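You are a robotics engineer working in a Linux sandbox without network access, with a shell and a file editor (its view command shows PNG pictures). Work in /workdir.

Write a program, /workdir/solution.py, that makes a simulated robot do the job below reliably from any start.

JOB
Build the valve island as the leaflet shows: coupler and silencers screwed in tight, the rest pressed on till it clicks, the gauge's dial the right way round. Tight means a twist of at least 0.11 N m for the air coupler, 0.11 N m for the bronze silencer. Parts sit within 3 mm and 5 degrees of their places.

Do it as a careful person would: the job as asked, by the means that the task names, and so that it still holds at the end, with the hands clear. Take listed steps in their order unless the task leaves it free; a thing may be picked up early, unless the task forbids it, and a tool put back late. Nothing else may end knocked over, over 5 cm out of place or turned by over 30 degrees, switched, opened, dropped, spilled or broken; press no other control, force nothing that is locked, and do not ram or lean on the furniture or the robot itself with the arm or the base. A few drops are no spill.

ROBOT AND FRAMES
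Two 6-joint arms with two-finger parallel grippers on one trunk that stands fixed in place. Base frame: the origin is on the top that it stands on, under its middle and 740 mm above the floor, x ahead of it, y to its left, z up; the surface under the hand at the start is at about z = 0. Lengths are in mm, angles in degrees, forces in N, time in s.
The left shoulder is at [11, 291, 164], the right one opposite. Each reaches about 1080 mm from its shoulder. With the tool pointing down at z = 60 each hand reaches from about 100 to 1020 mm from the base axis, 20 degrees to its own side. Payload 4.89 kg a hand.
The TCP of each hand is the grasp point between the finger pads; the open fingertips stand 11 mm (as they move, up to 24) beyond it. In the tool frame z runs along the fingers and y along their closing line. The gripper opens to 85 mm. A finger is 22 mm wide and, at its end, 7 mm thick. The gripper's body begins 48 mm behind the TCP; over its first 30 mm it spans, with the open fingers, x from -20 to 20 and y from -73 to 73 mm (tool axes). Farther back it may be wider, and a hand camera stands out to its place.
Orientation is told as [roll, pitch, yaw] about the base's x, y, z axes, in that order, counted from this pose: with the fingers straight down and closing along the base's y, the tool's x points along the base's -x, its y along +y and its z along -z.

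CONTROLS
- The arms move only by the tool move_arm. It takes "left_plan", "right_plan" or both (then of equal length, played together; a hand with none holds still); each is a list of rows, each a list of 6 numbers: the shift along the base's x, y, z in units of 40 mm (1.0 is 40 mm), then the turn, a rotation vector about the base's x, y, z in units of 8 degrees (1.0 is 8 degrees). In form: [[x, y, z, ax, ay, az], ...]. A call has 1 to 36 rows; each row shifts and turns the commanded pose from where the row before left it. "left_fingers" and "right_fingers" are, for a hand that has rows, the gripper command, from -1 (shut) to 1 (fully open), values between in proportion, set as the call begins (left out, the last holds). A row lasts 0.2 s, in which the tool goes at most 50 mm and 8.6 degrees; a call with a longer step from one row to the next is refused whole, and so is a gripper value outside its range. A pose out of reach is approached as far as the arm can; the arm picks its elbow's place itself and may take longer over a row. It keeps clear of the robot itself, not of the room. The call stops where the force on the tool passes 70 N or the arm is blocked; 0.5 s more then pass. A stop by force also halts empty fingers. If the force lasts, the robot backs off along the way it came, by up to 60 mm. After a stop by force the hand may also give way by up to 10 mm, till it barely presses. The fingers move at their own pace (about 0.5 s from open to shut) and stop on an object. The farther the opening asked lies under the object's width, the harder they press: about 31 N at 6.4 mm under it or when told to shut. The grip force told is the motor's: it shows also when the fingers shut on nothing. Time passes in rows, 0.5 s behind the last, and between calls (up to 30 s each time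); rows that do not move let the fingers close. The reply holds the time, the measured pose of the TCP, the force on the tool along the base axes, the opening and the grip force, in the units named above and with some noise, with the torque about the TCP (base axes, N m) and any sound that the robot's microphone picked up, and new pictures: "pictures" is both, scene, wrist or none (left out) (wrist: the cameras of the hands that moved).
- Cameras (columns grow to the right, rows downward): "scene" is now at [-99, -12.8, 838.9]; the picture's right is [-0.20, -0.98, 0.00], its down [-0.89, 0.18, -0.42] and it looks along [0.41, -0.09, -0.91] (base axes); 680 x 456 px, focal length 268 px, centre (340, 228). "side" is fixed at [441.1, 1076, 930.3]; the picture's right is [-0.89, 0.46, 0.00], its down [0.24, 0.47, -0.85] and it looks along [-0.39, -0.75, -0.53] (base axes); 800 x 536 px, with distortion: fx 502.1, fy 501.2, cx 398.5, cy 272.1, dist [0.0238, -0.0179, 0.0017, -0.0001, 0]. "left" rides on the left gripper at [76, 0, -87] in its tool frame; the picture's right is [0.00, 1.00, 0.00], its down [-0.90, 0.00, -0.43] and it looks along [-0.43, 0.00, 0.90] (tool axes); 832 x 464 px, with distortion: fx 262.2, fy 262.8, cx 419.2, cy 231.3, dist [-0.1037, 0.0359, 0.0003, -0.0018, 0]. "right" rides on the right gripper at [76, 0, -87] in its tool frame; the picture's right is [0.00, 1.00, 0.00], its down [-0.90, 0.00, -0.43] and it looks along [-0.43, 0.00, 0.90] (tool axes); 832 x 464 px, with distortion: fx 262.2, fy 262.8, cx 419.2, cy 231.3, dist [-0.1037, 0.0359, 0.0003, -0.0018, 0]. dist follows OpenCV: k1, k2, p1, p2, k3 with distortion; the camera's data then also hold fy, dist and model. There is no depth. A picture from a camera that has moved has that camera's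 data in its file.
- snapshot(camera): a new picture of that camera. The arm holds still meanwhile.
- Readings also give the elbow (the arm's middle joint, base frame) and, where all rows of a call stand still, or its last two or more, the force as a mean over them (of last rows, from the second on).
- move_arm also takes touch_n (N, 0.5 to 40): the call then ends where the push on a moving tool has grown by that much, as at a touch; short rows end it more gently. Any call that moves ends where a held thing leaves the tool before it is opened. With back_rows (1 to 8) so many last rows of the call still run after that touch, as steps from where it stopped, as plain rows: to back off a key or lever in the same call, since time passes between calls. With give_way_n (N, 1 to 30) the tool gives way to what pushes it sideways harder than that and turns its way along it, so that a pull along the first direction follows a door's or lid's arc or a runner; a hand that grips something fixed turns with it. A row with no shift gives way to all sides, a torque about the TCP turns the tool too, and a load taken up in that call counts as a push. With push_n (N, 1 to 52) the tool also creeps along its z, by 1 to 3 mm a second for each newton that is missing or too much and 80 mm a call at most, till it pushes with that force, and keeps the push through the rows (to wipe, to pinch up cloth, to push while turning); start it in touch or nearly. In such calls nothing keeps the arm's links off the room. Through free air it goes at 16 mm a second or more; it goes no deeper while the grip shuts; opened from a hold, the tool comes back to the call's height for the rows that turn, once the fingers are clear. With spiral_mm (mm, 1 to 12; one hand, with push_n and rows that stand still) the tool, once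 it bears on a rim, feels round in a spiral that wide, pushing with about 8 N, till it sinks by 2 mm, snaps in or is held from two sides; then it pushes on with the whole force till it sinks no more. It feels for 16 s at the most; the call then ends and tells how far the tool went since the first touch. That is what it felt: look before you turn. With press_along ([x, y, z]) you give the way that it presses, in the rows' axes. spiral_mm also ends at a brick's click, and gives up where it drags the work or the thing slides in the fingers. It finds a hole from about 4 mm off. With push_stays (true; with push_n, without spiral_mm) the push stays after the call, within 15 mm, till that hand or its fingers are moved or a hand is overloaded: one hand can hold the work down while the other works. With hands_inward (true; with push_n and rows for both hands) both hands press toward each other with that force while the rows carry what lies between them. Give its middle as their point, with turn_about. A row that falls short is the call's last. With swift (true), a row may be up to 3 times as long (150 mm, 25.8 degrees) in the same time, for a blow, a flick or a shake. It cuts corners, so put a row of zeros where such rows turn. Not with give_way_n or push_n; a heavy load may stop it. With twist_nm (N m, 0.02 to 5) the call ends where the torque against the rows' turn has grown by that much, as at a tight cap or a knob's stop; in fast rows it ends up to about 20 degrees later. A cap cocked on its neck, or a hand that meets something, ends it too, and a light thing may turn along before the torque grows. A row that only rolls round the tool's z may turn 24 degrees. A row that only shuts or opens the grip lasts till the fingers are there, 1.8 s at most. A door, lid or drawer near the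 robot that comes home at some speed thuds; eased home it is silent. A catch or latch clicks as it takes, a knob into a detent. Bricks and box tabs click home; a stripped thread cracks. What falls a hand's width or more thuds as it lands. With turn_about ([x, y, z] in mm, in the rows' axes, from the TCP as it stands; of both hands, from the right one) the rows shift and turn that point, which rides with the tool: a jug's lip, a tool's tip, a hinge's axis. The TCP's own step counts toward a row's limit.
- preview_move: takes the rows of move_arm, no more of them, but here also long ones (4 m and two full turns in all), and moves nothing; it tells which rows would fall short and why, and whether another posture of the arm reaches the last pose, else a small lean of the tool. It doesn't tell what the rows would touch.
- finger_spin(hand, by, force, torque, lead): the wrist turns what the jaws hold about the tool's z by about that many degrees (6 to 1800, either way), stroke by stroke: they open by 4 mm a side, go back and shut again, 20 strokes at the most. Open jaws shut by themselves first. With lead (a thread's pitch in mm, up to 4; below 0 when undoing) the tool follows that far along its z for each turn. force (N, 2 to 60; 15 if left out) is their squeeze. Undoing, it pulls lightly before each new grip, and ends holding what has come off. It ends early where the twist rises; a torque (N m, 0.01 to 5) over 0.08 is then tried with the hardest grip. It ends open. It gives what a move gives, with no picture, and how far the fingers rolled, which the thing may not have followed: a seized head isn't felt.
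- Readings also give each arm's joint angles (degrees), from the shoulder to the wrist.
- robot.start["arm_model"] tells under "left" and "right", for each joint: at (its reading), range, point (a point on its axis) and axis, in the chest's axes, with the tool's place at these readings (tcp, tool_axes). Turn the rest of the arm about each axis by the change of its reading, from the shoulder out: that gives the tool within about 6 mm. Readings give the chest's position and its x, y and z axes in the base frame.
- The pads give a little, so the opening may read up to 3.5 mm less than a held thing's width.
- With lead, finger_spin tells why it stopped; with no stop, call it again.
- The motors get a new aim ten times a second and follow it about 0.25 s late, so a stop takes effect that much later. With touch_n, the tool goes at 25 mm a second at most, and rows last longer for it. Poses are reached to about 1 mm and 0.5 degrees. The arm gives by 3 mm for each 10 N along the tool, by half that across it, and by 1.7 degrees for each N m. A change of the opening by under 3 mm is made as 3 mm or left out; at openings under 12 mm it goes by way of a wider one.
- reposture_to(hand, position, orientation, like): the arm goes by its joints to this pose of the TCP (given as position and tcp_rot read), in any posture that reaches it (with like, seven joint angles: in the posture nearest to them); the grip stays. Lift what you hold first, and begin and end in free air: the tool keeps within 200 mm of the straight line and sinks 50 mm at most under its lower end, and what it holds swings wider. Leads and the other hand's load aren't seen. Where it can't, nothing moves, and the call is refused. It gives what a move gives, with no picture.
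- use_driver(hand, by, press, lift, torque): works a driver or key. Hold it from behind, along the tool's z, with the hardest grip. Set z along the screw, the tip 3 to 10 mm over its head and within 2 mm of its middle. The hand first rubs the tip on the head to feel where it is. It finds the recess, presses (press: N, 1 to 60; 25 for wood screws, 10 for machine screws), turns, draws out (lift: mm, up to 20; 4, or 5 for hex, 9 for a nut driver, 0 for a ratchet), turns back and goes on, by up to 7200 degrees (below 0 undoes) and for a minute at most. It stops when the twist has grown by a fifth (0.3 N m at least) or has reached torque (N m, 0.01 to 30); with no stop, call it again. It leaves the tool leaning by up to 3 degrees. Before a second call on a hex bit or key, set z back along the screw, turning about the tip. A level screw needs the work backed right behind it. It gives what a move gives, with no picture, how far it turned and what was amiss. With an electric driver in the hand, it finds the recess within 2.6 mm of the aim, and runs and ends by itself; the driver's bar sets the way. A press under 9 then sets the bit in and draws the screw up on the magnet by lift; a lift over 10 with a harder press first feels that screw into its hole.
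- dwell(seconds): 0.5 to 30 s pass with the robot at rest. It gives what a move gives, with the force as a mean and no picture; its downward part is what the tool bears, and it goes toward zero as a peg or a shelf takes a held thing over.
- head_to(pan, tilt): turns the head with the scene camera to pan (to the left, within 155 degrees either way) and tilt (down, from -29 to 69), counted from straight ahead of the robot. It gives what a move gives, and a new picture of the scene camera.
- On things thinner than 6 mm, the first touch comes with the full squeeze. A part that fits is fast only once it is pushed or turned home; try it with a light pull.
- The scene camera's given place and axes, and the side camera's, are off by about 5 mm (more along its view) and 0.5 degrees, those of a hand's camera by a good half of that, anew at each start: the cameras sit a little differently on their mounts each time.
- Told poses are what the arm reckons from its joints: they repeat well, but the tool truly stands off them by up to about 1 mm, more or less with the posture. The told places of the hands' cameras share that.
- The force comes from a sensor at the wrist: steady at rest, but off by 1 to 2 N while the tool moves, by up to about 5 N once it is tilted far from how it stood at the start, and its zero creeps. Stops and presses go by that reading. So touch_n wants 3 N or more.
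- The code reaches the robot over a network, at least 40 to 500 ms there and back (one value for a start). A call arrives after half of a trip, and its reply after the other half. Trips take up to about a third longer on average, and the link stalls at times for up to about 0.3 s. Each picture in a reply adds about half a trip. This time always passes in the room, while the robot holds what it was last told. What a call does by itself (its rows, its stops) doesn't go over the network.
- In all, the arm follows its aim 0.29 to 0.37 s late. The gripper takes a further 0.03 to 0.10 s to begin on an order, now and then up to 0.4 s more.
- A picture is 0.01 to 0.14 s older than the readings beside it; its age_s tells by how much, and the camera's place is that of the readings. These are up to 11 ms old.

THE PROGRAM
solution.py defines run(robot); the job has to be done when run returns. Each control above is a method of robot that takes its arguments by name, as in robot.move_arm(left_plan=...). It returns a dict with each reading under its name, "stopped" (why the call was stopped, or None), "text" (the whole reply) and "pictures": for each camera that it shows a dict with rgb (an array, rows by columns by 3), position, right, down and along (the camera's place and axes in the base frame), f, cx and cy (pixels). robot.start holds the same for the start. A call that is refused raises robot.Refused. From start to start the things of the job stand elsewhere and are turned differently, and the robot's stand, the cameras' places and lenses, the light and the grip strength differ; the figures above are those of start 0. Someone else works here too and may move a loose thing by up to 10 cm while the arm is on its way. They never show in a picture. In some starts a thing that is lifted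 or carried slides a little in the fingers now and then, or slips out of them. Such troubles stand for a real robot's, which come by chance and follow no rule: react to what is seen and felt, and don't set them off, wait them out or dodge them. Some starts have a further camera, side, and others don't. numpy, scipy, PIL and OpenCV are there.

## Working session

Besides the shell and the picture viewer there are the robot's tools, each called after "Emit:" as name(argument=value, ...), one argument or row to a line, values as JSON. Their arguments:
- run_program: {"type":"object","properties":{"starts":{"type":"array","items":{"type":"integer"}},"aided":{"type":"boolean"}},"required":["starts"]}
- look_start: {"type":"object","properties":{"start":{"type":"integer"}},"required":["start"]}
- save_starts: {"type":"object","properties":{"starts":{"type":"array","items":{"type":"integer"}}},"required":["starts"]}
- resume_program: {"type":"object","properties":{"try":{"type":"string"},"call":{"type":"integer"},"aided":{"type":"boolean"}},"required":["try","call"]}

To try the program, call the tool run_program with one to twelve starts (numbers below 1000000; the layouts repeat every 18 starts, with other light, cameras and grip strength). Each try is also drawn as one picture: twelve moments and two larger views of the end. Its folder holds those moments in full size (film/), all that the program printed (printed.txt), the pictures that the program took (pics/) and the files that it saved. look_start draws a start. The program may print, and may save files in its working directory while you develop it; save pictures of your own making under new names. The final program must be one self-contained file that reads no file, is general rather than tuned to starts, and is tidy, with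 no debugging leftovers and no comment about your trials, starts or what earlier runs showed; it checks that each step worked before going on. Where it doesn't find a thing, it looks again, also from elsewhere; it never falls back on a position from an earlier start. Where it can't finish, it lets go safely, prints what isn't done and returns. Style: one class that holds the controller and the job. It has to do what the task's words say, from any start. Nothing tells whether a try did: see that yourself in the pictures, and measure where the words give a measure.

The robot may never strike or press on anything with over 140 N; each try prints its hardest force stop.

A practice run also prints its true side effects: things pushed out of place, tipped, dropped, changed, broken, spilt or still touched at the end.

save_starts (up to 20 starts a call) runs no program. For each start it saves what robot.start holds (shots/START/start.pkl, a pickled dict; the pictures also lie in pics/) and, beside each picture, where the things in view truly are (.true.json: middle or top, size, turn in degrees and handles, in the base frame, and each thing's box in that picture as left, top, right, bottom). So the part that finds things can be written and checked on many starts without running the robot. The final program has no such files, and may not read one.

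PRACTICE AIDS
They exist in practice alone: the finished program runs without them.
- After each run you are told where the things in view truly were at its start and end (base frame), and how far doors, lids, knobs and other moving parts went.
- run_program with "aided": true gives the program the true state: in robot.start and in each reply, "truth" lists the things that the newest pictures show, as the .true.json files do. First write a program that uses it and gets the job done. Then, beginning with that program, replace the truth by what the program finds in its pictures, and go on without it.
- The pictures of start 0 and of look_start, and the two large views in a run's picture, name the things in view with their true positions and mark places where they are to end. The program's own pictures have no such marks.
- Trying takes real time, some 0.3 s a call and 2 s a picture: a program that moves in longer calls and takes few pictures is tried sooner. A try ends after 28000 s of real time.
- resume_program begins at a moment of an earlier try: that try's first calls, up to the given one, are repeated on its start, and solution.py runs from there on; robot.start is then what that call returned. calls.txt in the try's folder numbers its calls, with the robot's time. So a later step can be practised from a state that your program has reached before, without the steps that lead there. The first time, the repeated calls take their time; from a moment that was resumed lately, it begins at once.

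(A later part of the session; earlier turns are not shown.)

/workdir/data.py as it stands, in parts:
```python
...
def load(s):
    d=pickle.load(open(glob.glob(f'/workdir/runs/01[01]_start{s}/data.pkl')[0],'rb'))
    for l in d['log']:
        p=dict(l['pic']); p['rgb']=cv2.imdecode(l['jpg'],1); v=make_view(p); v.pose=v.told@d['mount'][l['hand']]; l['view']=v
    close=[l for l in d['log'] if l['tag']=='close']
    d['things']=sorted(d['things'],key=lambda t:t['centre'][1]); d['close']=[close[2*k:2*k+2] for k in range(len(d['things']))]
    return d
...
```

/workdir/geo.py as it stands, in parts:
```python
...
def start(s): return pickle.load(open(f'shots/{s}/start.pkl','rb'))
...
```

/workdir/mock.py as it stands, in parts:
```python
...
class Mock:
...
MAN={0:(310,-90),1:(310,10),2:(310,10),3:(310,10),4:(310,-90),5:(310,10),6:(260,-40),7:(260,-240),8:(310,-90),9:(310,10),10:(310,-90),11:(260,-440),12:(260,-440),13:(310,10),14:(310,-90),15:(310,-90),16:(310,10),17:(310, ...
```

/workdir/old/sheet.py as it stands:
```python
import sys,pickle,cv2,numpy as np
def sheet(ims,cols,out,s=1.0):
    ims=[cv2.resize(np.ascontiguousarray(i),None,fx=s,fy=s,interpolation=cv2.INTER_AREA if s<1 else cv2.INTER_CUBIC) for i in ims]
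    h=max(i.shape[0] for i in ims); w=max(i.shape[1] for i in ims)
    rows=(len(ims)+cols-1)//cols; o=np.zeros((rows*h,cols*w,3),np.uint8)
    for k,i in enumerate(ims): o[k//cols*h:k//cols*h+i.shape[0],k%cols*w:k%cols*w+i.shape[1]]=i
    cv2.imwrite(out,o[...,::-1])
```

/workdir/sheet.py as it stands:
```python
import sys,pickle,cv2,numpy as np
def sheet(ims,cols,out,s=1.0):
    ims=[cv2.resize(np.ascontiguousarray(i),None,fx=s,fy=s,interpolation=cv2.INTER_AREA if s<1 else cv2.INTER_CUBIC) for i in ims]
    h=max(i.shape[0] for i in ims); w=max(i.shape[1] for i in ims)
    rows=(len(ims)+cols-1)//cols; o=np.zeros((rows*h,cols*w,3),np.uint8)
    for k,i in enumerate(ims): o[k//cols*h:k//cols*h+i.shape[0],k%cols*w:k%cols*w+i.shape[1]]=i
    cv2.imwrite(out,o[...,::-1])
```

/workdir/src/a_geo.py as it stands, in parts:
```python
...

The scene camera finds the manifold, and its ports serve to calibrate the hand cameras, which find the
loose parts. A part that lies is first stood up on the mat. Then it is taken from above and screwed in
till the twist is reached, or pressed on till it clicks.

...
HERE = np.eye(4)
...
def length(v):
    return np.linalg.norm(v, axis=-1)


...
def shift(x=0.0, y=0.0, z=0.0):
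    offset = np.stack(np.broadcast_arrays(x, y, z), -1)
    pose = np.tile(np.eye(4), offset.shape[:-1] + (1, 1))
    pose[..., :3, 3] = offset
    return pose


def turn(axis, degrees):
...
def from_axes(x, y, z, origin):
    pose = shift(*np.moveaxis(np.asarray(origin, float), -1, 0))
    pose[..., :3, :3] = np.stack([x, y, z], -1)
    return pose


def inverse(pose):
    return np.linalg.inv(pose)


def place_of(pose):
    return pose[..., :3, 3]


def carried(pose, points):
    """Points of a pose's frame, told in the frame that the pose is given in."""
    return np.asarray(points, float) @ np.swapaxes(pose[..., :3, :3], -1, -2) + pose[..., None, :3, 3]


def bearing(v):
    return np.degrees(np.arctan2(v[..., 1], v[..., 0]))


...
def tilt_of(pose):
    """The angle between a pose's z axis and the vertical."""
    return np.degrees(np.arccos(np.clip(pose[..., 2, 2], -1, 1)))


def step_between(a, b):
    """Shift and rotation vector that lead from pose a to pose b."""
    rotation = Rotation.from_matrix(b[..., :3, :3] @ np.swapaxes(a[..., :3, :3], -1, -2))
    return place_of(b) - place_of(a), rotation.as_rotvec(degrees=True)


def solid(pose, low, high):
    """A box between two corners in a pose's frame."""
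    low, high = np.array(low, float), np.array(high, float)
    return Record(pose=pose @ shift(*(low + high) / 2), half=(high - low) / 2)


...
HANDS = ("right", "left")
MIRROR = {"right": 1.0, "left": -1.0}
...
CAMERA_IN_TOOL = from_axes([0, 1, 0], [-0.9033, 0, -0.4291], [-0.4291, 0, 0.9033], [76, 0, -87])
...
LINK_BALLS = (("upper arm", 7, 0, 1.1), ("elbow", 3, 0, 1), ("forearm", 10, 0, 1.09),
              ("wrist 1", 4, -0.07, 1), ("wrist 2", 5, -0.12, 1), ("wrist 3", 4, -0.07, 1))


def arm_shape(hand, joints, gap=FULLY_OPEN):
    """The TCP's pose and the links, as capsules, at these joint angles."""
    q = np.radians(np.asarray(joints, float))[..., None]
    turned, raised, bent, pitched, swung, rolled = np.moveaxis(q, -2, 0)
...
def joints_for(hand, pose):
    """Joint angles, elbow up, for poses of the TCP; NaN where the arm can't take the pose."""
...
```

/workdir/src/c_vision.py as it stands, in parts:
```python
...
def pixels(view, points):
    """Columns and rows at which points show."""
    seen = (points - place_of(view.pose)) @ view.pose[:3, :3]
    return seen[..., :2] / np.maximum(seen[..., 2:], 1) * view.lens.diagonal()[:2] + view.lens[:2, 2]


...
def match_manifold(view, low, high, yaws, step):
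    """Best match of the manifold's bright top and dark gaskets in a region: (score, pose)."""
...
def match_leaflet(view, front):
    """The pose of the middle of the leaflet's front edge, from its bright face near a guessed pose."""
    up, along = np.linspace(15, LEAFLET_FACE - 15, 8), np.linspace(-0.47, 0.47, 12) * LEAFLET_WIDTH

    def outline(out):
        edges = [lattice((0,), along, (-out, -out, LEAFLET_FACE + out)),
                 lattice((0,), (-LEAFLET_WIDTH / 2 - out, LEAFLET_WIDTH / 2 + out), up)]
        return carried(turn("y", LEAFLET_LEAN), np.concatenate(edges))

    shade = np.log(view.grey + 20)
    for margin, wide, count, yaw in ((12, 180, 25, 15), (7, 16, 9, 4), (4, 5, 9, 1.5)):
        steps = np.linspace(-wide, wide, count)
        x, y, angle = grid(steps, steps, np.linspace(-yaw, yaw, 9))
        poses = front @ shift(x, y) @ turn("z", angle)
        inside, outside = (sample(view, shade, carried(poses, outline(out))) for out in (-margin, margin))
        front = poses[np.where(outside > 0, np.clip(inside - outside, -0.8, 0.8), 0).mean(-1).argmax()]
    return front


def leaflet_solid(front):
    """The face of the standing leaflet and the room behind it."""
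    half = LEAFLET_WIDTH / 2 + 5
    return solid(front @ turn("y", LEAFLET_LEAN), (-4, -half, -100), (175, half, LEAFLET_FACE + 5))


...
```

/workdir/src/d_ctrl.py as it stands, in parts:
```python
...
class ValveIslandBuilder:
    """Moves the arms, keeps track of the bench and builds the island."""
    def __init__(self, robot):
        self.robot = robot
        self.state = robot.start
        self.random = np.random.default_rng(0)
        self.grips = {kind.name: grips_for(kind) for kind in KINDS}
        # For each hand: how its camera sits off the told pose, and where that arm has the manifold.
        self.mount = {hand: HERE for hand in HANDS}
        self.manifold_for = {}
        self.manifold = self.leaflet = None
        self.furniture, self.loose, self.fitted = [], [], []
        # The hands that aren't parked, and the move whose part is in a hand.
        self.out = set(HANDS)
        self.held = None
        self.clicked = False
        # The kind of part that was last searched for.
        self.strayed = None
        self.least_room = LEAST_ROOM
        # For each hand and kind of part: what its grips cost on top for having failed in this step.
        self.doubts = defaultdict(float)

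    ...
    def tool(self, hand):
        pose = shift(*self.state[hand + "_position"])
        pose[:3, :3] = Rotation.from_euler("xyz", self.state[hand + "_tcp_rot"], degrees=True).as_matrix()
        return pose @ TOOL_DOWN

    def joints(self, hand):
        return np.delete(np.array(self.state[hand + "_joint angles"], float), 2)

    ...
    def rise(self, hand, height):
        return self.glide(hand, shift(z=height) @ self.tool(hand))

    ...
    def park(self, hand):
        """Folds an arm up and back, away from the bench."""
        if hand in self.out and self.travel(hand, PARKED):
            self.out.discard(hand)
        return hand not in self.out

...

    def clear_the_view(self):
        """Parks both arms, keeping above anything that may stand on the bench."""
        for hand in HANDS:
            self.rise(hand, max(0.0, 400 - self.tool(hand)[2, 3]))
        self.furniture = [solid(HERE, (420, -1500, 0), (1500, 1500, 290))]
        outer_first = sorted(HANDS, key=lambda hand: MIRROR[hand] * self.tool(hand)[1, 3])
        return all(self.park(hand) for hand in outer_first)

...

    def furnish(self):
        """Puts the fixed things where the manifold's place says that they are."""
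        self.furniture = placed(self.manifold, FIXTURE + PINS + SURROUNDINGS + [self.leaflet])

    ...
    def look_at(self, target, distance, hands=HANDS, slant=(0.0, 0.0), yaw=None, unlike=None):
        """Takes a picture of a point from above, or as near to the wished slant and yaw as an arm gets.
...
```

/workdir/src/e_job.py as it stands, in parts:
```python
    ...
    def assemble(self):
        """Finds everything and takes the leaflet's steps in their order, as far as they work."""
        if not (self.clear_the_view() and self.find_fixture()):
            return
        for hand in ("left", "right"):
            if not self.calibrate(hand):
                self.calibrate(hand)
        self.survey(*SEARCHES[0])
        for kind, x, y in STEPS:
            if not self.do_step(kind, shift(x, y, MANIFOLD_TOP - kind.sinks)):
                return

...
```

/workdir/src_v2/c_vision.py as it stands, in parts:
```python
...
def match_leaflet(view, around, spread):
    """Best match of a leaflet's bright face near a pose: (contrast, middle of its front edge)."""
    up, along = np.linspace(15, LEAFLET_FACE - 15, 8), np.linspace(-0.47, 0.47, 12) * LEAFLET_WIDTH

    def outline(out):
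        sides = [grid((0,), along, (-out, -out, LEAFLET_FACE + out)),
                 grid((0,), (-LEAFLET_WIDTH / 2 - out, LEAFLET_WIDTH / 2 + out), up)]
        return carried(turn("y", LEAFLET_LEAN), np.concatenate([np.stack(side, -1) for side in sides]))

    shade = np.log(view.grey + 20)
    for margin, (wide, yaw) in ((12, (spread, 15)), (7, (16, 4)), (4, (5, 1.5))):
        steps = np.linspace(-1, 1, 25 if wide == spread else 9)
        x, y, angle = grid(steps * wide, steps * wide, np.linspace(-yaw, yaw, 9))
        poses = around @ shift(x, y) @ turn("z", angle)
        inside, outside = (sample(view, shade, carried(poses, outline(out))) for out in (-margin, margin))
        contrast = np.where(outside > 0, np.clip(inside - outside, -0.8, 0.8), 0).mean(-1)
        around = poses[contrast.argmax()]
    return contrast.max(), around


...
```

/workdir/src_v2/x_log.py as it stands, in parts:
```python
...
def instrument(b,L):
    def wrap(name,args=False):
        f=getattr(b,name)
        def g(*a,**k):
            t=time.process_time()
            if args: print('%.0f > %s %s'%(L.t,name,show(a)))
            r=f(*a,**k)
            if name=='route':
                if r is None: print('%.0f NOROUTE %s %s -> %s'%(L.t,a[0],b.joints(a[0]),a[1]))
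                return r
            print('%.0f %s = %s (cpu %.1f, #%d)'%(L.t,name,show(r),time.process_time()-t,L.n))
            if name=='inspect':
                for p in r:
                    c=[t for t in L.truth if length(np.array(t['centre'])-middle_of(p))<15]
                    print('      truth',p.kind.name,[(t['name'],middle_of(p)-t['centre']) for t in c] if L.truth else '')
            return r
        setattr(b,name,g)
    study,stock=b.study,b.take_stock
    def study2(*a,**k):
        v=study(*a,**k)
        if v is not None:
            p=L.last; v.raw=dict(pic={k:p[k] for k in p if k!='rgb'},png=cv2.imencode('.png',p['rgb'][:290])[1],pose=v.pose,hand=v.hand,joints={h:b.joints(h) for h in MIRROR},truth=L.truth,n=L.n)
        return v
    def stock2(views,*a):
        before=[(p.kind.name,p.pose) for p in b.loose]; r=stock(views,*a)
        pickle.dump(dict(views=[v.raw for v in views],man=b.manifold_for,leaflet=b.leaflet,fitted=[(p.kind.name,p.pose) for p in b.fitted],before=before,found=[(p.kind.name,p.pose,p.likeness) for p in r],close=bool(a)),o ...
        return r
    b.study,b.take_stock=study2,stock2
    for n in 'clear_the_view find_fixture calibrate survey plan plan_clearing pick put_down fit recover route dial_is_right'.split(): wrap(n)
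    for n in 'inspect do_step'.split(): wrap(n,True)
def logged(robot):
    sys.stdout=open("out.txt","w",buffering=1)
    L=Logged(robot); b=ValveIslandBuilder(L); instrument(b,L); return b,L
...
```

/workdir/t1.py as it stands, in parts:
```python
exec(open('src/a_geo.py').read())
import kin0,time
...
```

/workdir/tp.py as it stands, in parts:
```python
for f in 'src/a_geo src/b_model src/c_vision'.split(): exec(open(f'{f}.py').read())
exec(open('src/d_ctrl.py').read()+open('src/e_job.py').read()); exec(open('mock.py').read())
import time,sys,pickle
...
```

View /workdir/v/a.png

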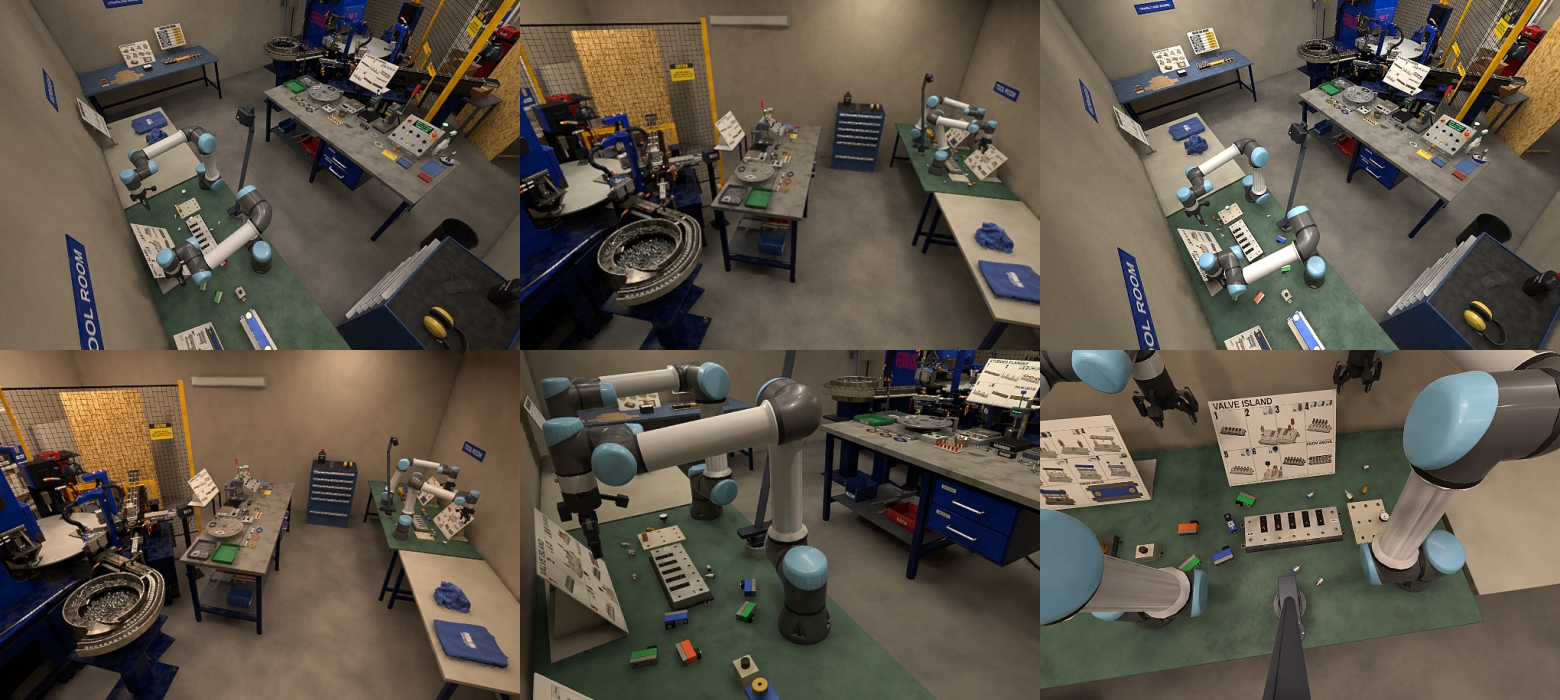

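```bash
cd /workdir; python - <<'EOF'
def sub(f,a,b):
    s=open(f).read(); assert s.count(a)==1,(f,a,s.count(a)); open(f,'w').write(s.replace(a,b))
c='src/c_vision.py'; d='src/d_ctrl.py'
s=open(d).read()
i=s.index('    def clear_the_view'); j=s.index('    def furnish')
s=s[:i]+'''    def fold_up(self):
        """Parks both arms, keeping above anything that may stand on the bench."""
        for hand in HANDS:
            self.rise(hand, max(0.0, 400 - self.tool(hand)[2, 3]))
        outer_first = sorted(HANDS, key=lambda hand: MIRROR[hand] * self.tool(hand)[1, 3])
        return all(self.park(hand) for hand in outer_first)

    def spot_manifold(self, middle, spread, height):
        """The manifold's pose if it shows near a point of the bench from some height, else None."""
        view = self.look_at([*middle, 0], height, yaw=0)
        if view is None:
            return None
        low, high = np.subtract(middle, spread), np.add(middle, spread)
        score, pose = match_manifold(view, low, high, np.arange(-45, 46, 3), 4.0)
        if score < 0.6:
            return None
        middle, yaws = pose[:2, 3], bearing(pose[:3, 0]) + np.arange(-2, 2.1, 0.5)
        return match_manifold(view, middle - 10, middle + 10, yaws, 2.0)[1]

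    def spot_leaflet(self, manifold):
        """The room that the leaflet takes up behind the manifold, told in the manifold's frame, or None."""
        guess, matches = manifold @ shift(200), []
        for aside in (0, -100, 100):
            view = self.look_at(place_of(guess @ shift(60, aside, 110)), 450, slant=(-24, 0), yaw=0)
            if view is not None:
                matches.append(match_leaflet(view, guess))
                if matches[-1][0] > 0.4:
                    break
        contrast, front = max(matches, key=lambda match: match[0], default=(0, None))
        return leaflet_solid(inverse(manifold) @ front) if contrast > 0.15 else None

    def find_fixture(self):
        """Finds the manifold, in two views that agree, and the leaflet; tells whether it has."""
        for middle in OVERVIEWS:
            guess = self.spot_manifold(middle, (200, 500), 500)
            manifold = None if guess is None else self.spot_manifold(guess[:2, 3], 20, 440)
            self.leaflet = None if manifold is None else self.spot_leaflet(manifold)
            if self.leaflet is not None:
                self.manifold = manifold
                self.furnish()
                return True
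        return False

'''+s[j:]
open(d,'w').write(s)
sub(d,"self.furniture, self.loose, self.fitted = [], [], []","self.furniture, self.loose, self.fitted = UNKNOWN, [], []")
sub('src/e_job.py',"self.clear_the_view()","self.fold_up()")
sub('src/x_log.py',"'clear_the_view ","'fold_up ")
sub('tp.py',"clear_the_view","fold_up")
sub(c,'''    """The pose of the middle of the leaflet's front edge, from its bright face near a guessed pose."""''','''    """Best match of the leaflet's bright face near a pose: (contrast, middle of its front edge)."""''')
sub(c,'''        front = poses[np.where(outside > 0, np.clip(inside - outside, -0.8, 0.8), 0).mean(-1).argmax()]
    return front
''','''        contrast = np.where(outside > 0, np.clip(inside - outside, -0.8, 0.8), 0).mean(-1)
        front = poses[contrast.argmax()]
    return contrast.max(), front
''')
sub('src/a_geo.py','''The scene camera finds the manifold, and its ports serve to calibrate the hand cameras, which find the
loose parts. A part that lies is first stood up on the mat. Then it is taken from above and screwed in
till the twist is reached, or pressed on till it clicks.''','''The hand cameras find the manifold, are calibrated on its ports, and find the loose parts. A part that
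lies is first stood up on the mat. Then it is taken from above and screwed in till the twist is reached,
or pressed on till it clicks.''')
sub('src/a_geo.py','''              ("wrist 1", 4, -0.07, 1), ("wrist 2", 5, -0.12, 1), ("wrist 3", 4, -0.07, 1))
''','''              ("wrist 1", 4, -0.07, 1), ("wrist 2", 5, -0.12, 1), ("wrist 3", 4, -0.07, 1))
# Kept out of until the bench is known: the room where tall things or a wall may be.
UNKNOWN = [solid(HERE, (420, -1500, 0), (1500, 1500, 290)), solid(HERE, (660, -1500, 0), (1500, 1500, 1500))]
# The points before the robot that are looked down on, one after the other, to find the manifold.
OVERVIEWS = ((290, -180), (290, 200), (250, -520), (380, 0), (200, 0), (250, 520), (380, -350), (380, 350))
''')
EOF
cat > src/x_find.py <<'EOF'

def run(robot):
    b,L=logged(robot); V=[]
    look=b.look_at
    def look2(*a,**k):
        v=look(*a,**k); V.append(v and dict(rgb=v.rgb,lens=v.lens,pose=v.pose,hand=v.hand,truth=L.truth,a=a)); return v
    b.look_at=look2
    b.fold_up(); b.find_fixture(); n=len(V)
    for m in OVERVIEWS[1:5]: b.furniture=UNKNOWN; b.look_at([*m,0],500,yaw=0)
    pickle.dump(dict(V=V,n=n,man=b.manifold,leaflet=b.leaflet),open('find.pkl','wb'))
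    print('END')
EOF
./build.sh x_log.py x_find.py; python - <<'EOF'
import pickle,glob,numpy as np
P=np.array([[*d['left_position'],*d['right_position']] for f in glob.glob('/workdir/shots/*/start.pkl') for d in [pickle.load(open(f,'rb'))]]); print(P.min(0),P.max(0))
EOF
cat > t26.py <<'EOF'
from tp import *
for s in range(18):
    m=Mock(s); b=ValveIslandBuilder(m); ok=b.fold_up(); b.snapshot=lambda h:Record(hand=h); out=[]
    for o in (OVERVIEWS if s==0 else []): v=b.look_at([*o,0],500,yaw=0); out.append((v and v.hand,place_of(b.tool(v.hand)).round(),round(180-tilt_of(b.tool(v.hand)))))
    for t,dd,k in (([*MAN[s][:2],0],440,{}),(np.add([*MAN[s][:2],0],[260,0,110]),450,dict(slant=(-24,0)))):
        v=b.look_at(t,dd,yaw=0,**k); T=b.tool(v.hand); out.append((v.hand[0],(place_of(T)-[*MAN[s][:2],0]).round(),round(180-tilt_of(T)),round(bearing(-T[:3,0]))))
    if s in (0,1,6,7,11) or not ok: print(s,ok,out)
EOF
python t26.py
```

```text
[ 385.8  -92.   254.4  207.8 -919.9  256.5] [ 663.2  419.8  361.5  636.5 -106.5  361.8]
0 True [('right', array([ 316., -180.,  413.]), 0), ('right', array([316., 200., 413.]), 0), ('right', array([ 276., -520.,  413.]), 0), ('right', array([406.,   0., 413.]), 0), ('right', array([226.,  -0., 413.]), 0), ('left', array([276., 520., 413.]), 0), ('right', array([ 406., -350.,  413.]), 0), ('left', array([406., 350., 413.]), 0), ('l', array([ 32.,   0., 353.]), 0, 0), ('l', array([141.,   0., 454.]), 24, 0)]Traceback (most recent call last):
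  File "/workdir/t26.py", line 6, in <module>
    v=b.look_at(t,dd,yaw=0,**k); T=b.tool(v.hand); out.append((v.hand[0],(place_of(T)-[*MAN[s][:2],0]).round(),round(180-tilt_of(T)),round(bearing(-T[:3,0]))))
                                          ^^^^^^
AttributeError: 'NoneType' object has no attribute 'hand'
```

```bash
cd /workdir; python - <<'EOF'
def sub(f,a,b):
    s=open(f).read(); assert s.count(a)==1,(f,a,s.count(a)); open(f,'w').write(s.replace(a,b))
d='src/d_ctrl.py'
sub('src/a_geo.py','''# Kept out of until the bench is known: the room where tall things or a wall may be.
UNKNOWN = [solid(HERE, (420, -1500, 0), (1500, 1500, 290)), solid(HERE, (660, -1500, 0), (1500, 1500, 1500))]
''','''# Kept out of until the bench is known: the room where tall things may stand, and where a wall may be.
TALL_THINGS = solid(HERE, (420, -1500, 0), (1500, 1500, 290))
FAR_AHEAD = solid(HERE, (660, -1500, 0), (1500, 1500, 1500))
''')
sub(d,"= UNKNOWN, [], []","= [TALL_THINGS], [], []")
sub(d,'''        for middle in OVERVIEWS:
''','''        self.furniture = [TALL_THINGS, FAR_AHEAD]
        for middle in OVERVIEWS:
''')
sub('src/x_find.py',"UNKNOWN","[TALL_THINGS,FAR_AHEAD]")
sub('t26.py',"out=[]","out=[]; b.furniture=[TALL_THINGS,FAR_AHEAD]")
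EOF
./build.sh x_log.py x_find.py; python t26.py | tail -4
```

```text
1 True [('l', array([ 32.,  -0., 353.]), 0, 0), ('l', array([141.,   0., 454.]), 24, 0)]
6 True [('r', array([ 32.,   0., 353.]), 0, 0), ('r', array([141.,   0., 454.]), 24, 0)]
7 True [('r', array([ 32.,   0., 353.]), 0, 0), ('r', array([141.,   0., 454.]), 24, 0)]
11 True [('r', array([ 32.,   0., 393.]), 0, 0), ('r', array([141.,  -0., 454.]), 24, 0)]
```

Emit:
run_program(
  starts=[25,23,32,29,24,45],
  aided=true,
)

```text
start 25: the program ran to its end; ended at 39 s after 18 calls; force stops 0; side effects: none; picture: runs/021_start25/film.png
truly, at the start (base frame, mm): air coupler middle [353.0, -424.0, 11.0], turned -120.0 degrees; bronze silencer middle [388.0, -520.0, 10.0], turned -35.0 degrees; bronze silencer middle [371.0, -590.0, 10.0], turned -163.0 degrees; orange solenoid valve middle [423.0, 153.0, 12.0], turned -158.0 degrees; blue solenoid valve middle [181.0, -19.0, 12.0], turned -58.0 degrees; green solenoid valve middle [241.0, 137.0, 12.0], turned -107.0 degrees; blue solenoid valve middle [380.0, -66.0, 12.0], turned -44.0 degrees; green solenoid valve middle [481.0, 12.0, 12.0], turned -159.0 degrees; push-in fitting middle [402.0, -316.0, 8.0], turned 3.0 degrees; push-in fitting middle [343.0, -510.0, 8.0], turned -94.0 degrees; push-in fitting middle [403.0, -216.0, 8.0], turned 46.0 degrees; pressure gauge middle [304.0, -661.0, 19.0], turned -8.0 degrees; leaflet middle [556.0, -288.0, 133.0], turned -87.0 degrees
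truly, at the end (base frame, mm): air coupler middle [353.0, -424.0, 11.0], turned -120.0 degrees; bronze silencer middle [388.0, -520.0, 10.0], turned -35.0 degrees; bronze silencer middle [371.0, -590.0, 10.0], turned -163.0 degrees; orange solenoid valve middle [423.0, 153.0, 12.0], turned -158.0 degrees; blue solenoid valve middle [181.0, -19.0, 12.0], turned -58.0 degrees; green solenoid valve middle [241.0, 137.0, 12.0], turned -107.0 degrees; blue solenoid valve middle [380.0, -66.0, 12.0], turned -44.0 degrees; green solenoid valve middle [481.0, 12.0, 12.0], turned -159.0 degrees; push-in fitting middle [402.0, -316.0, 8.0], turned 3.0 degrees; push-in fitting middle [343.0, -510.0, 8.0], turned -94.0 degrees; push-in fitting middle [98.0, -615.0, 8.0], turned 101.0 degrees; push-in fitting middle [17.0, -282.0, 8.0], turned -40.0 degrees; push-in fitting middle [403.0, -216.0, 8.0], turned 46.0 degrees; pressure gauge middle [304.0, -661.0, 19.0], turned -8.0 degrees

start 23: the program ran to its end; ended at 38 s after 18 calls; force stops 0; side effects: none; picture: runs/021_start23/film.png
truly, at the start (base frame, mm): air coupler middle [326.0, -175.0, 11.0], turned -87.0 degrees; bronze silencer middle [362.0, -270.0, 34.0], turned 90.0 degrees; bronze silencer middle [369.0, -356.0, 10.0], turned -79.0 degrees; orange solenoid valve middle [278.0, 258.0, 12.0], turned -175.0 degrees; green solenoid valve middle [411.0, 436.0, 12.0], turned -53.0 degrees; blue solenoid valve middle [417.0, 211.0, 12.0], turned 0.0 degrees; green solenoid valve middle [458.0, 322.0, 12.0], turned -42.0 degrees; push-in fitting middle [416.0, -261.0, 8.0], turned 76.0 degrees; push-in fitting middle [431.0, -141.0, 8.0], turned -145.0 degrees; push-in fitting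 middle [390.0, 117.0, 9.0], turned -3.0 degrees; pressure gauge middle [268.0, -431.0, 19.0], turned -87.0 degrees; leaflet middle [600.0, 11.0, 133.0], turned -87.0 degrees; thumb nut middle [310.0, 652.0, 151.0], turned -90.0 degrees
truly, at the end (base frame, mm): air coupler middle [326.0, -175.0, 11.0], turned -87.0 degrees; bronze silencer middle [362.0, -270.0, 34.0], turned 90.0 degrees; bronze silencer middle [369.0, -356.0, 10.0], turned -79.0 degrees; orange solenoid valve middle [278.0, 258.0, 12.0], turned -175.0 degrees; blue solenoid valve middle [106.0, 208.0, 12.0], turned 165.0 degrees; green solenoid valve middle [411.0, 436.0, 12.0], turned -53.0 degrees; blue solenoid valve middle [417.0, 211.0, 12.0], turned 0.0 degrees; green solenoid valve middle [458.0, 322.0, 12.0], turned -42.0 degrees; push-in fitting middle [416.0, -261.0, 8.0], turned 76.0 degrees; push-in fitting middle [431.0, -141.0, 8.0], turned -145.0 degrees; push-in fitting middle [161.0, -14.0, 8.0], turned 30.0 degrees; push-in fitting middle [390.0, 117.0, 9.0], turned -3.0 degrees; push-in fitting middle [235.0, 4.0, 11.0], turned -127.0 degrees; pressure gauge middle [268.0, -431.0, 19.0], turned -87.0 degrees

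start 32: the program ran to its end; ended at 38 s after 18 calls; force stops 0; side effects: none; picture: runs/021_start32/film.png
truly, at the start (base frame, mm): air coupler middle [409.0, -316.0, 11.0], turned 84.0 degrees; bronze silencer middle [362.0, -370.0, 34.0], turned 90.0 degrees; bronze silencer middle [399.0, -448.0, 10.0], turned -178.0 degrees; orange solenoid valve middle [460.0, 257.0, 12.0], turned -9.0 degrees; blue solenoid valve middle [234.0, 181.0, 12.0], turned 50.0 degrees; green solenoid valve middle [299.0, 329.0, 12.0], turned -97.0 degrees; blue solenoid valve middle [447.0, 43.0, 12.0], turned -170.0 degrees; green solenoid valve middle [451.0, 161.0, 12.0], turned -148.0 degrees; push-in fitting middle [429.0, -200.0, 8.0], turned -58.0 degrees; push-in fitting middle [404.0, -95.0, 8.0], turned -93.0 degrees; push-in fitting middle [434.0, -258.0, 8.0], turned -63.0 degrees; pressure gauge middle [454.0, -483.0, 19.0], turned -72.0 degrees; leaflet middle [613.0, -147.0, 133.0], turned -87.0 degrees
truly, at the end (base frame, mm): air coupler middle [409.0, -316.0, 11.0], turned 84.0 degrees; bronze silencer middle [362.0, -370.0, 34.0], turned 90.0 degrees; bronze silencer middle [399.0, -448.0, 10.0], turned -178.0 degrees; orange solenoid valve middle [460.0, 257.0, 12.0], turned -9.0 degrees; blue solenoid valve middle [234.0, 181.0, 12.0], turned 50.0 degrees; green solenoid valve middle [299.0, 329.0, 12.0], turned -97.0 degrees; blue solenoid valve middle [447.0, 43.0, 12.0], turned -170.0 degrees; green solenoid valve middle [451.0, 161.0, 12.0], turned -148.0 degrees; push-in fitting middle [429.0, -200.0, 8.0], turned -58.0 degrees; push-in fitting middle [66.0, -171.0, 8.0], turned 82.0 degrees; push-in fitting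 middle [157.0, -281.0, 8.0], turned -106.0 degrees; push-in fitting middle [404.0, -95.0, 8.0], turned -93.0 degrees; push-in fitting middle [434.0, -258.0, 8.0], turned -63.0 degrees; pressure gauge middle [454.0, -483.0, 19.0], turned -72.0 degrees

start 29: the program ran to its end; ended at 44 s after 19 calls; force stops 0; side effects: none; picture: runs/021_start29/film.png
truly, at the start (base frame, mm): air coupler middle [371.0, -702.0, 11.0], turned -21.0 degrees; bronze silencer middle [365.0, -749.0, 10.0], turned -1.0 degrees; bronze silencer middle [338.0, -841.0, 10.0], turned -57.0 degrees; orange solenoid valve middle [201.0, -184.0, 12.0], turned 163.0 degrees; blue solenoid valve middle [26.0, -218.0, 12.0], turned -9.0 degrees; green solenoid valve middle [74.0, -108.0, 12.0], turned -127.0 degrees; blue solenoid valve middle [298.0, -148.0, 26.0], turned -72.0 degrees; green solenoid valve middle [385.0, -250.0, 12.0], turned 155.0 degrees; push-in fitting middle [450.0, -714.0, 8.0], turned -83.0 degrees; push-in fitting middle [314.0, -900.0, 8.0], turned 139.0 degrees; push-in fitting middle [103.0, -564.0, 8.0], turned 137.0 degrees; push-in fitting middle [371.0, -354.0, 8.0], turned -18.0 degrees; push-in fitting middle [423.0, -846.0, 8.0], turned -79.0 degrees; pressure gauge middle [250.0, -767.0, 28.0], turned -90.0 degrees; burnt punch middle [230.0, 55.0, 35.0], turned 90.0 degrees; thumb nut middle [260.0, 202.0, 151.0], turned -90.0 degrees
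truly, at the end (base frame, mm): air coupler middle [371.0, -702.0, 11.0], turned -21.0 degrees; bronze silencer middle [365.0, -749.0, 10.0], turned -1.0 degrees; bronze silencer middle [338.0, -841.0, 10.0], turned -57.0 degrees; orange solenoid valve middle [201.0, -184.0, 12.0], turned 163.0 degrees; blue solenoid valve middle [26.0, -218.0, 12.0], turned -9.0 degrees; green solenoid valve middle [74.0, -108.0, 12.0], turned -127.0 degrees; blue solenoid valve middle [298.0, -148.0, 26.0], turned -72.0 degrees; green solenoid valve middle [385.0, -250.0, 12.0], turned 155.0 degrees; push-in fitting middle [450.0, -714.0, 8.0], turned -83.0 degrees; push-in fitting middle [314.0, -900.0, 8.0], turned 139.0 degrees; push-in fitting middle [103.0, -564.0, 8.0], turned 137.0 degrees; push-in fitting middle [371.0, -354.0, 8.0], turned -18.0 degrees; push-in fitting middle [423.0, -846.0, 8.0], turned -79.0 degrees; pressure gauge middle [250.0, -767.0, 28.0], turned -90.0 degrees; thumb nut middle [260.0, 202.0, 151.0], turned -90.0 degrees; burnt punch middle [230.0, 55.0, 35.0], turned 90.0 degrees

start 24: the program ran to its end; ended at 41 s after 18 calls; force stops 0; side effects: none; picture: runs/021_start24/film.png
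truly, at the start (base frame, mm): air coupler middle [369.0, -270.0, 11.0], turned 112.0 degrees; bronze silencer middle [389.0, -339.0, 10.0], turned -121.0 degrees; bronze silencer middle [300.0, -460.0, 10.0], turned -136.0 degrees; orange solenoid valve middle [313.0, 329.0, 12.0], turned -33.0 degrees; blue solenoid valve middle [193.0, 210.0, 12.0], turned 14.0 degrees; green solenoid valve middle [165.0, 312.0, 12.0], turned -140.0 degrees; blue solenoid valve middle [302.0, 176.0, 26.0], turned -72.0 degrees; green solenoid valve middle [392.0, 122.0, 12.0], turned 146.0 degrees; push-in fitting middle [491.0, -370.0, 8.0], turned -79.0 degrees; push-in fitting middle [115.0, -36.0, 8.0], turned -59.0 degrees; push-in fitting middle [61.0, -106.0, 8.0], turned 129.0 degrees; push-in fitting middle [392.0, -126.0, 8.0], turned -59.0 degrees; pressure gauge middle [250.0, -367.0, 28.0], turned -90.0 degrees; leaflet middle [573.0, -26.0, 133.0], turned -89.0 degrees; burnt punch middle [230.0, 455.0, 35.0], turned 90.0 degrees
truly, at the end (base frame, mm): air coupler middle [369.0, -270.0, 11.0], turned 112.0 degrees; bronze silencer middle [389.0, -339.0, 10.0], turned -121.0 degrees; bronze silencer middle [300.0, -460.0, 10.0], turned -136.0 degrees; orange solenoid valve middle [313.0, 329.0, 12.0], turned -33.0 degrees; blue solenoid valve middle [193.0, 210.0, 12.0], turned 14.0 degrees; green solenoid valve middle [165.0, 312.0, 12.0], turned -140.0 degrees; blue solenoid valve middle [302.0, 176.0, 26.0], turned -72.0 degrees; green solenoid valve middle [392.0, 122.0, 12.0], turned 146.0 degrees; push-in fitting middle [491.0, -370.0, 8.0], turned -79.0 degrees; push-in fitting middle [115.0, -36.0, 8.0], turned -59.0 degrees; push-in fitting middle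 [247.0, -487.0, 8.0], turned 93.0 degrees; push-in fitting middle [61.0, -106.0, 8.0], turned 129.0 degrees; push-in fitting middle [392.0, -126.0, 8.0], turned -59.0 degrees; pressure gauge middle [250.0, -367.0, 28.0], turned -90.0 degrees

start 45: the program ran to its end; ended at 38 s after 18 calls; force stops 0; side effects: none; picture: runs/021_start45/film.png
truly, at the start (base frame, mm): air coupler middle [400.0, -116.0, 11.0], turned 39.0 degrees; bronze silencer middle [381.0, -184.0, 10.0], turned -70.0 degrees; bronze silencer middle [398.0, -285.0, 10.0], turned 175.0 degrees; orange solenoid valve middle [397.0, 385.0, 12.0], turned -50.0 degrees; blue solenoid valve middle [170.0, 189.0, 12.0], turned -49.0 degrees; green solenoid valve middle [54.0, 278.0, 12.0], turned -91.0 degrees; blue solenoid valve middle [254.0, 291.0, 26.0], turned -92.0 degrees; green solenoid valve middle [513.0, 249.0, 12.0], turned 6.0 degrees; push-in fitting middle [104.0, -167.0, 8.0], turned -122.0 degrees; push-in fitting middle [187.0, -105.0, 8.0], turned -164.0 degrees; push-in fitting middle [191.0, 1.0, 8.0], turned -158.0 degrees; push-in fitting middle [318.0, -403.0, 8.0], turned -28.0 degrees; pressure gauge middle [300.0, -317.0, 28.0], turned -90.0 degrees; leaflet middle [550.0, -62.0, 133.0], turned -88.0 degrees
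truly, at the end (base frame, mm): air coupler middle [400.0, -116.0, 11.0], turned 39.0 degrees; bronze silencer middle [381.0, -184.0, 10.0], turned -70.0 degrees; bronze silencer middle [398.0, -285.0, 10.0], turned 175.0 degrees; orange solenoid valve middle [397.0, 385.0, 12.0], turned -50.0 degrees; blue solenoid valve middle [170.0, 189.0, 12.0], turned -49.0 degrees; green solenoid valve middle [54.0, 278.0, 12.0], turned -91.0 degrees; blue solenoid valve middle [254.0, 291.0, 26.0], turned -92.0 degrees; green solenoid valve middle [513.0, 249.0, 12.0], turned 6.0 degrees; push-in fitting middle [104.0, -167.0, 8.0], turned -122.0 degrees; push-in fitting middle [187.0, -105.0, 8.0], turned -164.0 degrees; push-in fitting middle [191.0, 1.0, 8.0], turned -158.0 degrees; push-in fitting middle [132.0, -316.0, 8.0], turned 43.0 degrees; push-in fitting middle [318.0, -403.0, 8.0], turned -28.0 degrees; pressure gauge middle [300.0, -317.0, 28.0], turned -90.0 degrees
```

```bash
cd /workdir; rm -rf runs/*/pics; cat > t27.py <<'EOF'
from vw import *
ims=[]
for f in sorted(glob.glob('runs/021_start*/find.pkl')):
    d=pickle.load(open(f,'rb')); V=[Record(**v,grey=v['rgb'].astype(np.float32).mean(-1)) for v in d['V']]; M=d['man']; sc=[]
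    for v in V:
        s,p=match_manifold(v,np.subtract(v.a[0][:2],(200,500)),np.add(v.a[0][:2],(200,500)),np.arange(-45,46,3),4.0); sc.append('%.2f%s'%(s,'' if length(p[:2,3]-M[:2,3])<15 else 'X'))
    v=V[d['n']-1]; c,front=match_leaflet(v,M@shift(200)); T=[t for u in V for t in u.truth if t['name']=='leaflet'][0]
    true=shift(*T['centre'][:2])@turn('z',T['yaw']+90)@shift(-96)
    print(f[9:16],d['n'],M[:2,3],round(bearing(M[:3,0]),1),sc,'leaf %.2f'%c,(front-true)[:2,3],round(bearing(front[:3,0])-bearing(true[:3,0]),1))
    im=v.rgb.copy(); u=pixels(v,carried(front@turn('y',28),[(0,-210,0),(0,210,0),(0,210,300),(0,-210,300)])); cv2.polylines(im,[u.astype(np.int32)],True,(255,0,255),1)
    if len(ims)<6: ims+=[cv2.resize(V[0].rgb,(500,280),interpolation=cv2.INTER_AREA),cv2.resize(im,(500,280),interpolation=cv2.INTER_AREA)]
sheet(ims,2,'v/a.png')
EOF
python t27.py
```

```text
start23 3 [306.  12.] 0.0 ['0.87', '0.86', '0.37X', '0.88', '0.45X', '0.89', '0.88'] leaf 0.55 [-5.5  0.3] 0.4
start24 3 [260. -40.] 0.0 ['0.92', '0.86', '0.37X', '0.91', '0.78', '0.85', '0.87'] leaf 0.67 [ 3.6 -1.1] 0.0
start25 3 [ 258. -242.] 0.0 ['0.86', '0.90', '0.39X', '0.92', '0.57', '0.85', '0.90'] leaf 0.55 [-1.2 -3.7] 0.7
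start29 3 [ 258. -444.] 0.0 ['0.88', '0.87', '0.39X', '0.42X', '0.75', '0.86', '0.90'] leaf 0.57 [ 0.5 -5. ] 0.4
start32 3 [310. -92.] 0.0 ['0.89', '0.89', '0.37X', '0.89', '0.83', '0.91', '0.87'] leaf 0.58 [ 2.7 -1.8] 0.4
start45 3 [310.  12.] 0.0 ['0.90', '0.88', '0.39X', '0.88', '0.44X', '0.90', '0.86'] leaf 0.55 [2.9 2.4] 0.0
```

View /workdir/v/a.png

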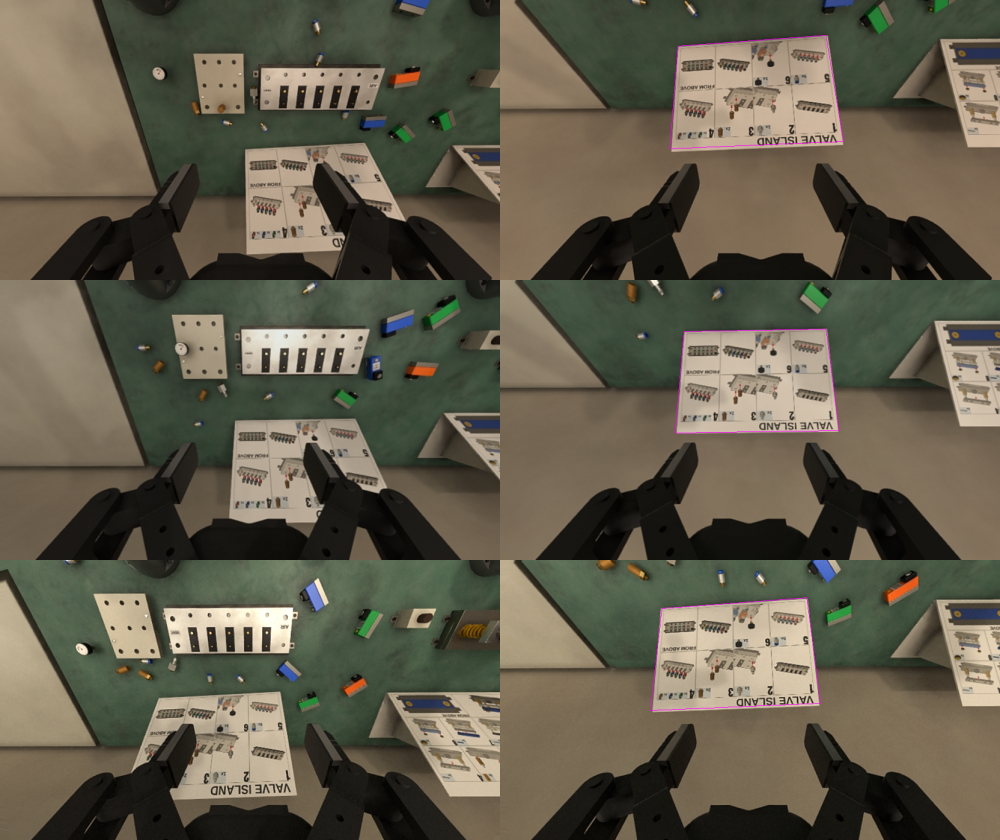

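Emit:
save_starts(
  starts=[50,51,52,53,55,56,57,58,59,60,61,62,63,64,65,66,67,68,69,70],
)

```text
shots/50: start.pkl, pics/000_scene.true.json, pics/000_right.true.json, pics/000_left.true.json, pics/000_side.true.json
shots/51: start.pkl, pics/000_scene.true.json, pics/000_right.true.json, pics/000_left.true.json, pics/000_side.true.json
shots/52: start.pkl, pics/000_scene.true.json, pics/000_right.true.json, pics/000_left.true.json, pics/000_side.true.json
shots/53: start.pkl, pics/000_scene.true.json, pics/000_right.true.json, pics/000_left.true.json, pics/000_side.true.json
shots/55: start.pkl, pics/000_scene.true.json, pics/000_right.true.json, pics/000_left.true.json, pics/000_side.true.json
shots/56: start.pkl, pics/000_scene.true.json, pics/000_right.true.json, pics/000_left.true.json, pics/000_side.true.json
shots/57: start.pkl, pics/000_scene.true.json, pics/000_right.true.json, pics/000_left.true.json, pics/000_side.true.json
shots/58: start.pkl, pics/000_scene.true.json, pics/000_right.true.json, pics/000_left.true.json, pics/000_side.true.json
shots/59: start.pkl, pics/000_scene.true.json, pics/000_right.true.json, pics/000_left.true.json, pics/000_side.true.json
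shots/60: start.pkl, pics/000_scene.true.json, pics/000_right.true.json, pics/000_left.true.json, pics/000_side.true.json
shots/61: start.pkl, pics/000_scene.true.json, pics/000_right.true.json, pics/000_left.true.json, pics/000_side.true.json
shots/62: start.pkl, pics/000_scene.true.json, pics/000_right.true.json, pics/000_left.true.json, pics/000_side.true.json
shots/63: start.pkl, pics/000_scene.true.json, pics/000_right.true.json, pics/000_left.true.json, pics/000_side.true.json
shots/64: start.pkl, pics/000_scene.true.json, pics/000_right.true.json, pics/000_left.true.json, pics/000_side.true.json
shots/65: start.pkl, pics/000_scene.true.json, pics/000_right.true.json, pics/000_left.true.json, pics/000_side.true.json
shots/66: start.pkl, pics/000_scene.true.json, pics/000_right.true.json, pics/000_left.true.json, pics/000_side.true.json
shots/67: start.pkl, pics/000_scene.true.json, pics/000_right.true.json, pics/000_left.true.json, pics/000_side.true.json
shots/68: start.pkl, pics/000_scene.true.json, pics/000_right.true.json, pics/000_left.true.json, pics/000_side.true.json
shots/69: start.pkl, pics/000_scene.true.json, pics/000_right.true.json, pics/000_left.true.json, pics/000_side.true.json
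shots/70: start.pkl, pics/000_scene.true.json, pics/000_right.true.json, pics/000_left.true.json, pics/000_side.true.json
```

Emit:
save_starts(
  starts=[1001,2002,3003,4004,5005,6006,7007,8008,9009,10010,111111,222223,333335,444447,555559,666661,777773,888885,999997,123456],
)

```text
shots/1001: start.pkl, pics/000_scene.true.json, pics/000_right.true.json, pics/000_left.true.json, pics/000_side.true.json
shots/2002: start.pkl, pics/000_scene.true.json, pics/000_right.true.json, pics/000_left.true.json, pics/000_side.true.json
shots/3003: start.pkl, pics/000_scene.true.json, pics/000_right.true.json, pics/000_left.true.json, pics/000_side.true.json
shots/4004: start.pkl, pics/000_scene.true.json, pics/000_right.true.json, pics/000_left.true.json, pics/000_side.true.json
shots/5005: start.pkl, pics/000_scene.true.json, pics/000_right.true.json, pics/000_left.true.json, pics/000_side.true.json
shots/6006: start.pkl, pics/000_scene.true.json, pics/000_right.true.json, pics/000_left.true.json, pics/000_side.true.json
shots/7007: start.pkl, pics/000_scene.true.json, pics/000_right.true.json, pics/000_left.true.json, pics/000_side.true.json
shots/8008: start.pkl, pics/000_scene.true.json, pics/000_right.true.json, pics/000_left.true.json, pics/000_side.true.json
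shots/9009: start.pkl, pics/000_scene.true.json, pics/000_right.true.json, pics/000_left.true.json, pics/000_side.true.json
shots/10010: start.pkl, pics/000_scene.true.json, pics/000_right.true.json, pics/000_left.true.json, pics/000_side.true.json
shots/111111: start.pkl, pics/000_scene.true.json, pics/000_right.true.json, pics/000_left.true.json, pics/000_side.true.json
shots/222223: start.pkl, pics/000_scene.true.json, pics/000_right.true.json, pics/000_left.true.json, pics/000_side.true.json
shots/333335: start.pkl, pics/000_scene.true.json, pics/000_right.true.json, pics/000_left.true.json, pics/000_side.true.json
shots/444447: start.pkl, pics/000_scene.true.json, pics/000_right.true.json, pics/000_left.true.json, pics/000_side.true.json
shots/555559: start.pkl, pics/000_scene.true.json, pics/000_right.true.json, pics/000_left.true.json, pics/000_side.true.json
shots/666661: start.pkl, pics/000_scene.true.json, pics/000_right.true.json, pics/000_left.true.json, pics/000_side.true.json
shots/777773: start.pkl, pics/000_scene.true.json, pics/000_right.true.json, pics/000_left.true.json, pics/000_side.true.json
shots/888885: start.pkl, pics/000_scene.true.json, pics/000_right.true.json, pics/000_left.true.json, pics/000_side.true.json
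shots/999997: start.pkl, pics/000_scene.true.json, pics/000_right.true.json, pics/000_left.true.json, pics/000_side.true.json
shots/123456: start.pkl, pics/000_scene.true.json, pics/000_right.true.json, pics/000_left.true.json, pics/000_side.true.json
```

```bash
cd /workdir; cat > t28.py <<'EOF'
from tp import *
import glob
from collections import defaultdict
K=defaultdict(list); E=[]; bad=[]
for s in sorted(int(f.split('/')[1]) for f in glob.glob('shots/*/start.pkl')):
    d=pickle.load(open(f'shots/{s}/start.pkl','rb')); b=ValveIslandBuilder.__new__(ValveIslandBuilder); b.state=d
    K[(len(d),tuple(d['pictures']),d['pictures']['left']['rgb'].shape,d['pictures']['right']['rgb'].shape)].append(s)
    for h in HANDS:
        p=d['pictures'][h]; C=inverse(b.tool(h))@from_axes(p['right'],p['down'],p['along'],p['position']); m,t=step_between(CAMERA_IN_TOOL,C)
        T=arm_shape(h,b.joints(h))[0]; m2,t2=step_between(T,b.tool(h))
        E.append([length(m),length(t),p['f'],p['cx'],p['cy'],100*p['dist'][0],length(m2),length(t2),d[h+'_finger_gap'],*d['chest position'],*b.joints(h),*d[h+'_position']])
        if np.abs(joints_for(h,T)-b.joints(h)).max()>1 or not np.isfinite(joints_for(h,T)).all(): bad.append((s,h,b.joints(h)))
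np.set_printoptions(precision=1)
for k,v in K.items(): print(k,len(v),v if len(v)<25 else '')
print(np.min(E,0)); print(np.max(E,0)); print(bad)
EOF
python t28.py
```

```text
(24, ('scene', 'right', 'left', 'side'), (464, 832, 3), (464, 832, 3)) 71 
(23, ('scene', 'right', 'left', 'side'), (464, 832, 3), (464, 832, 3)) 7 [23, 25, 26, 32, 38, 60, 68]
[   0.1    0.   262.2  419.2  231.3  -10.4    0.1    0.    85.    -0.2   -0.3  163.7  -88.5  -28.    62.    85.8   89.8  -88.5  207.  -924.8  253.3]
[  3.1   0.3 262.2 419.2 231.3 -10.4   1.2   0.2  85.3   0.3   0.2 164.2  41.5  29.3 117.2 103.7  90.3  41.5 663.2 419.8 361.8]
[]
```

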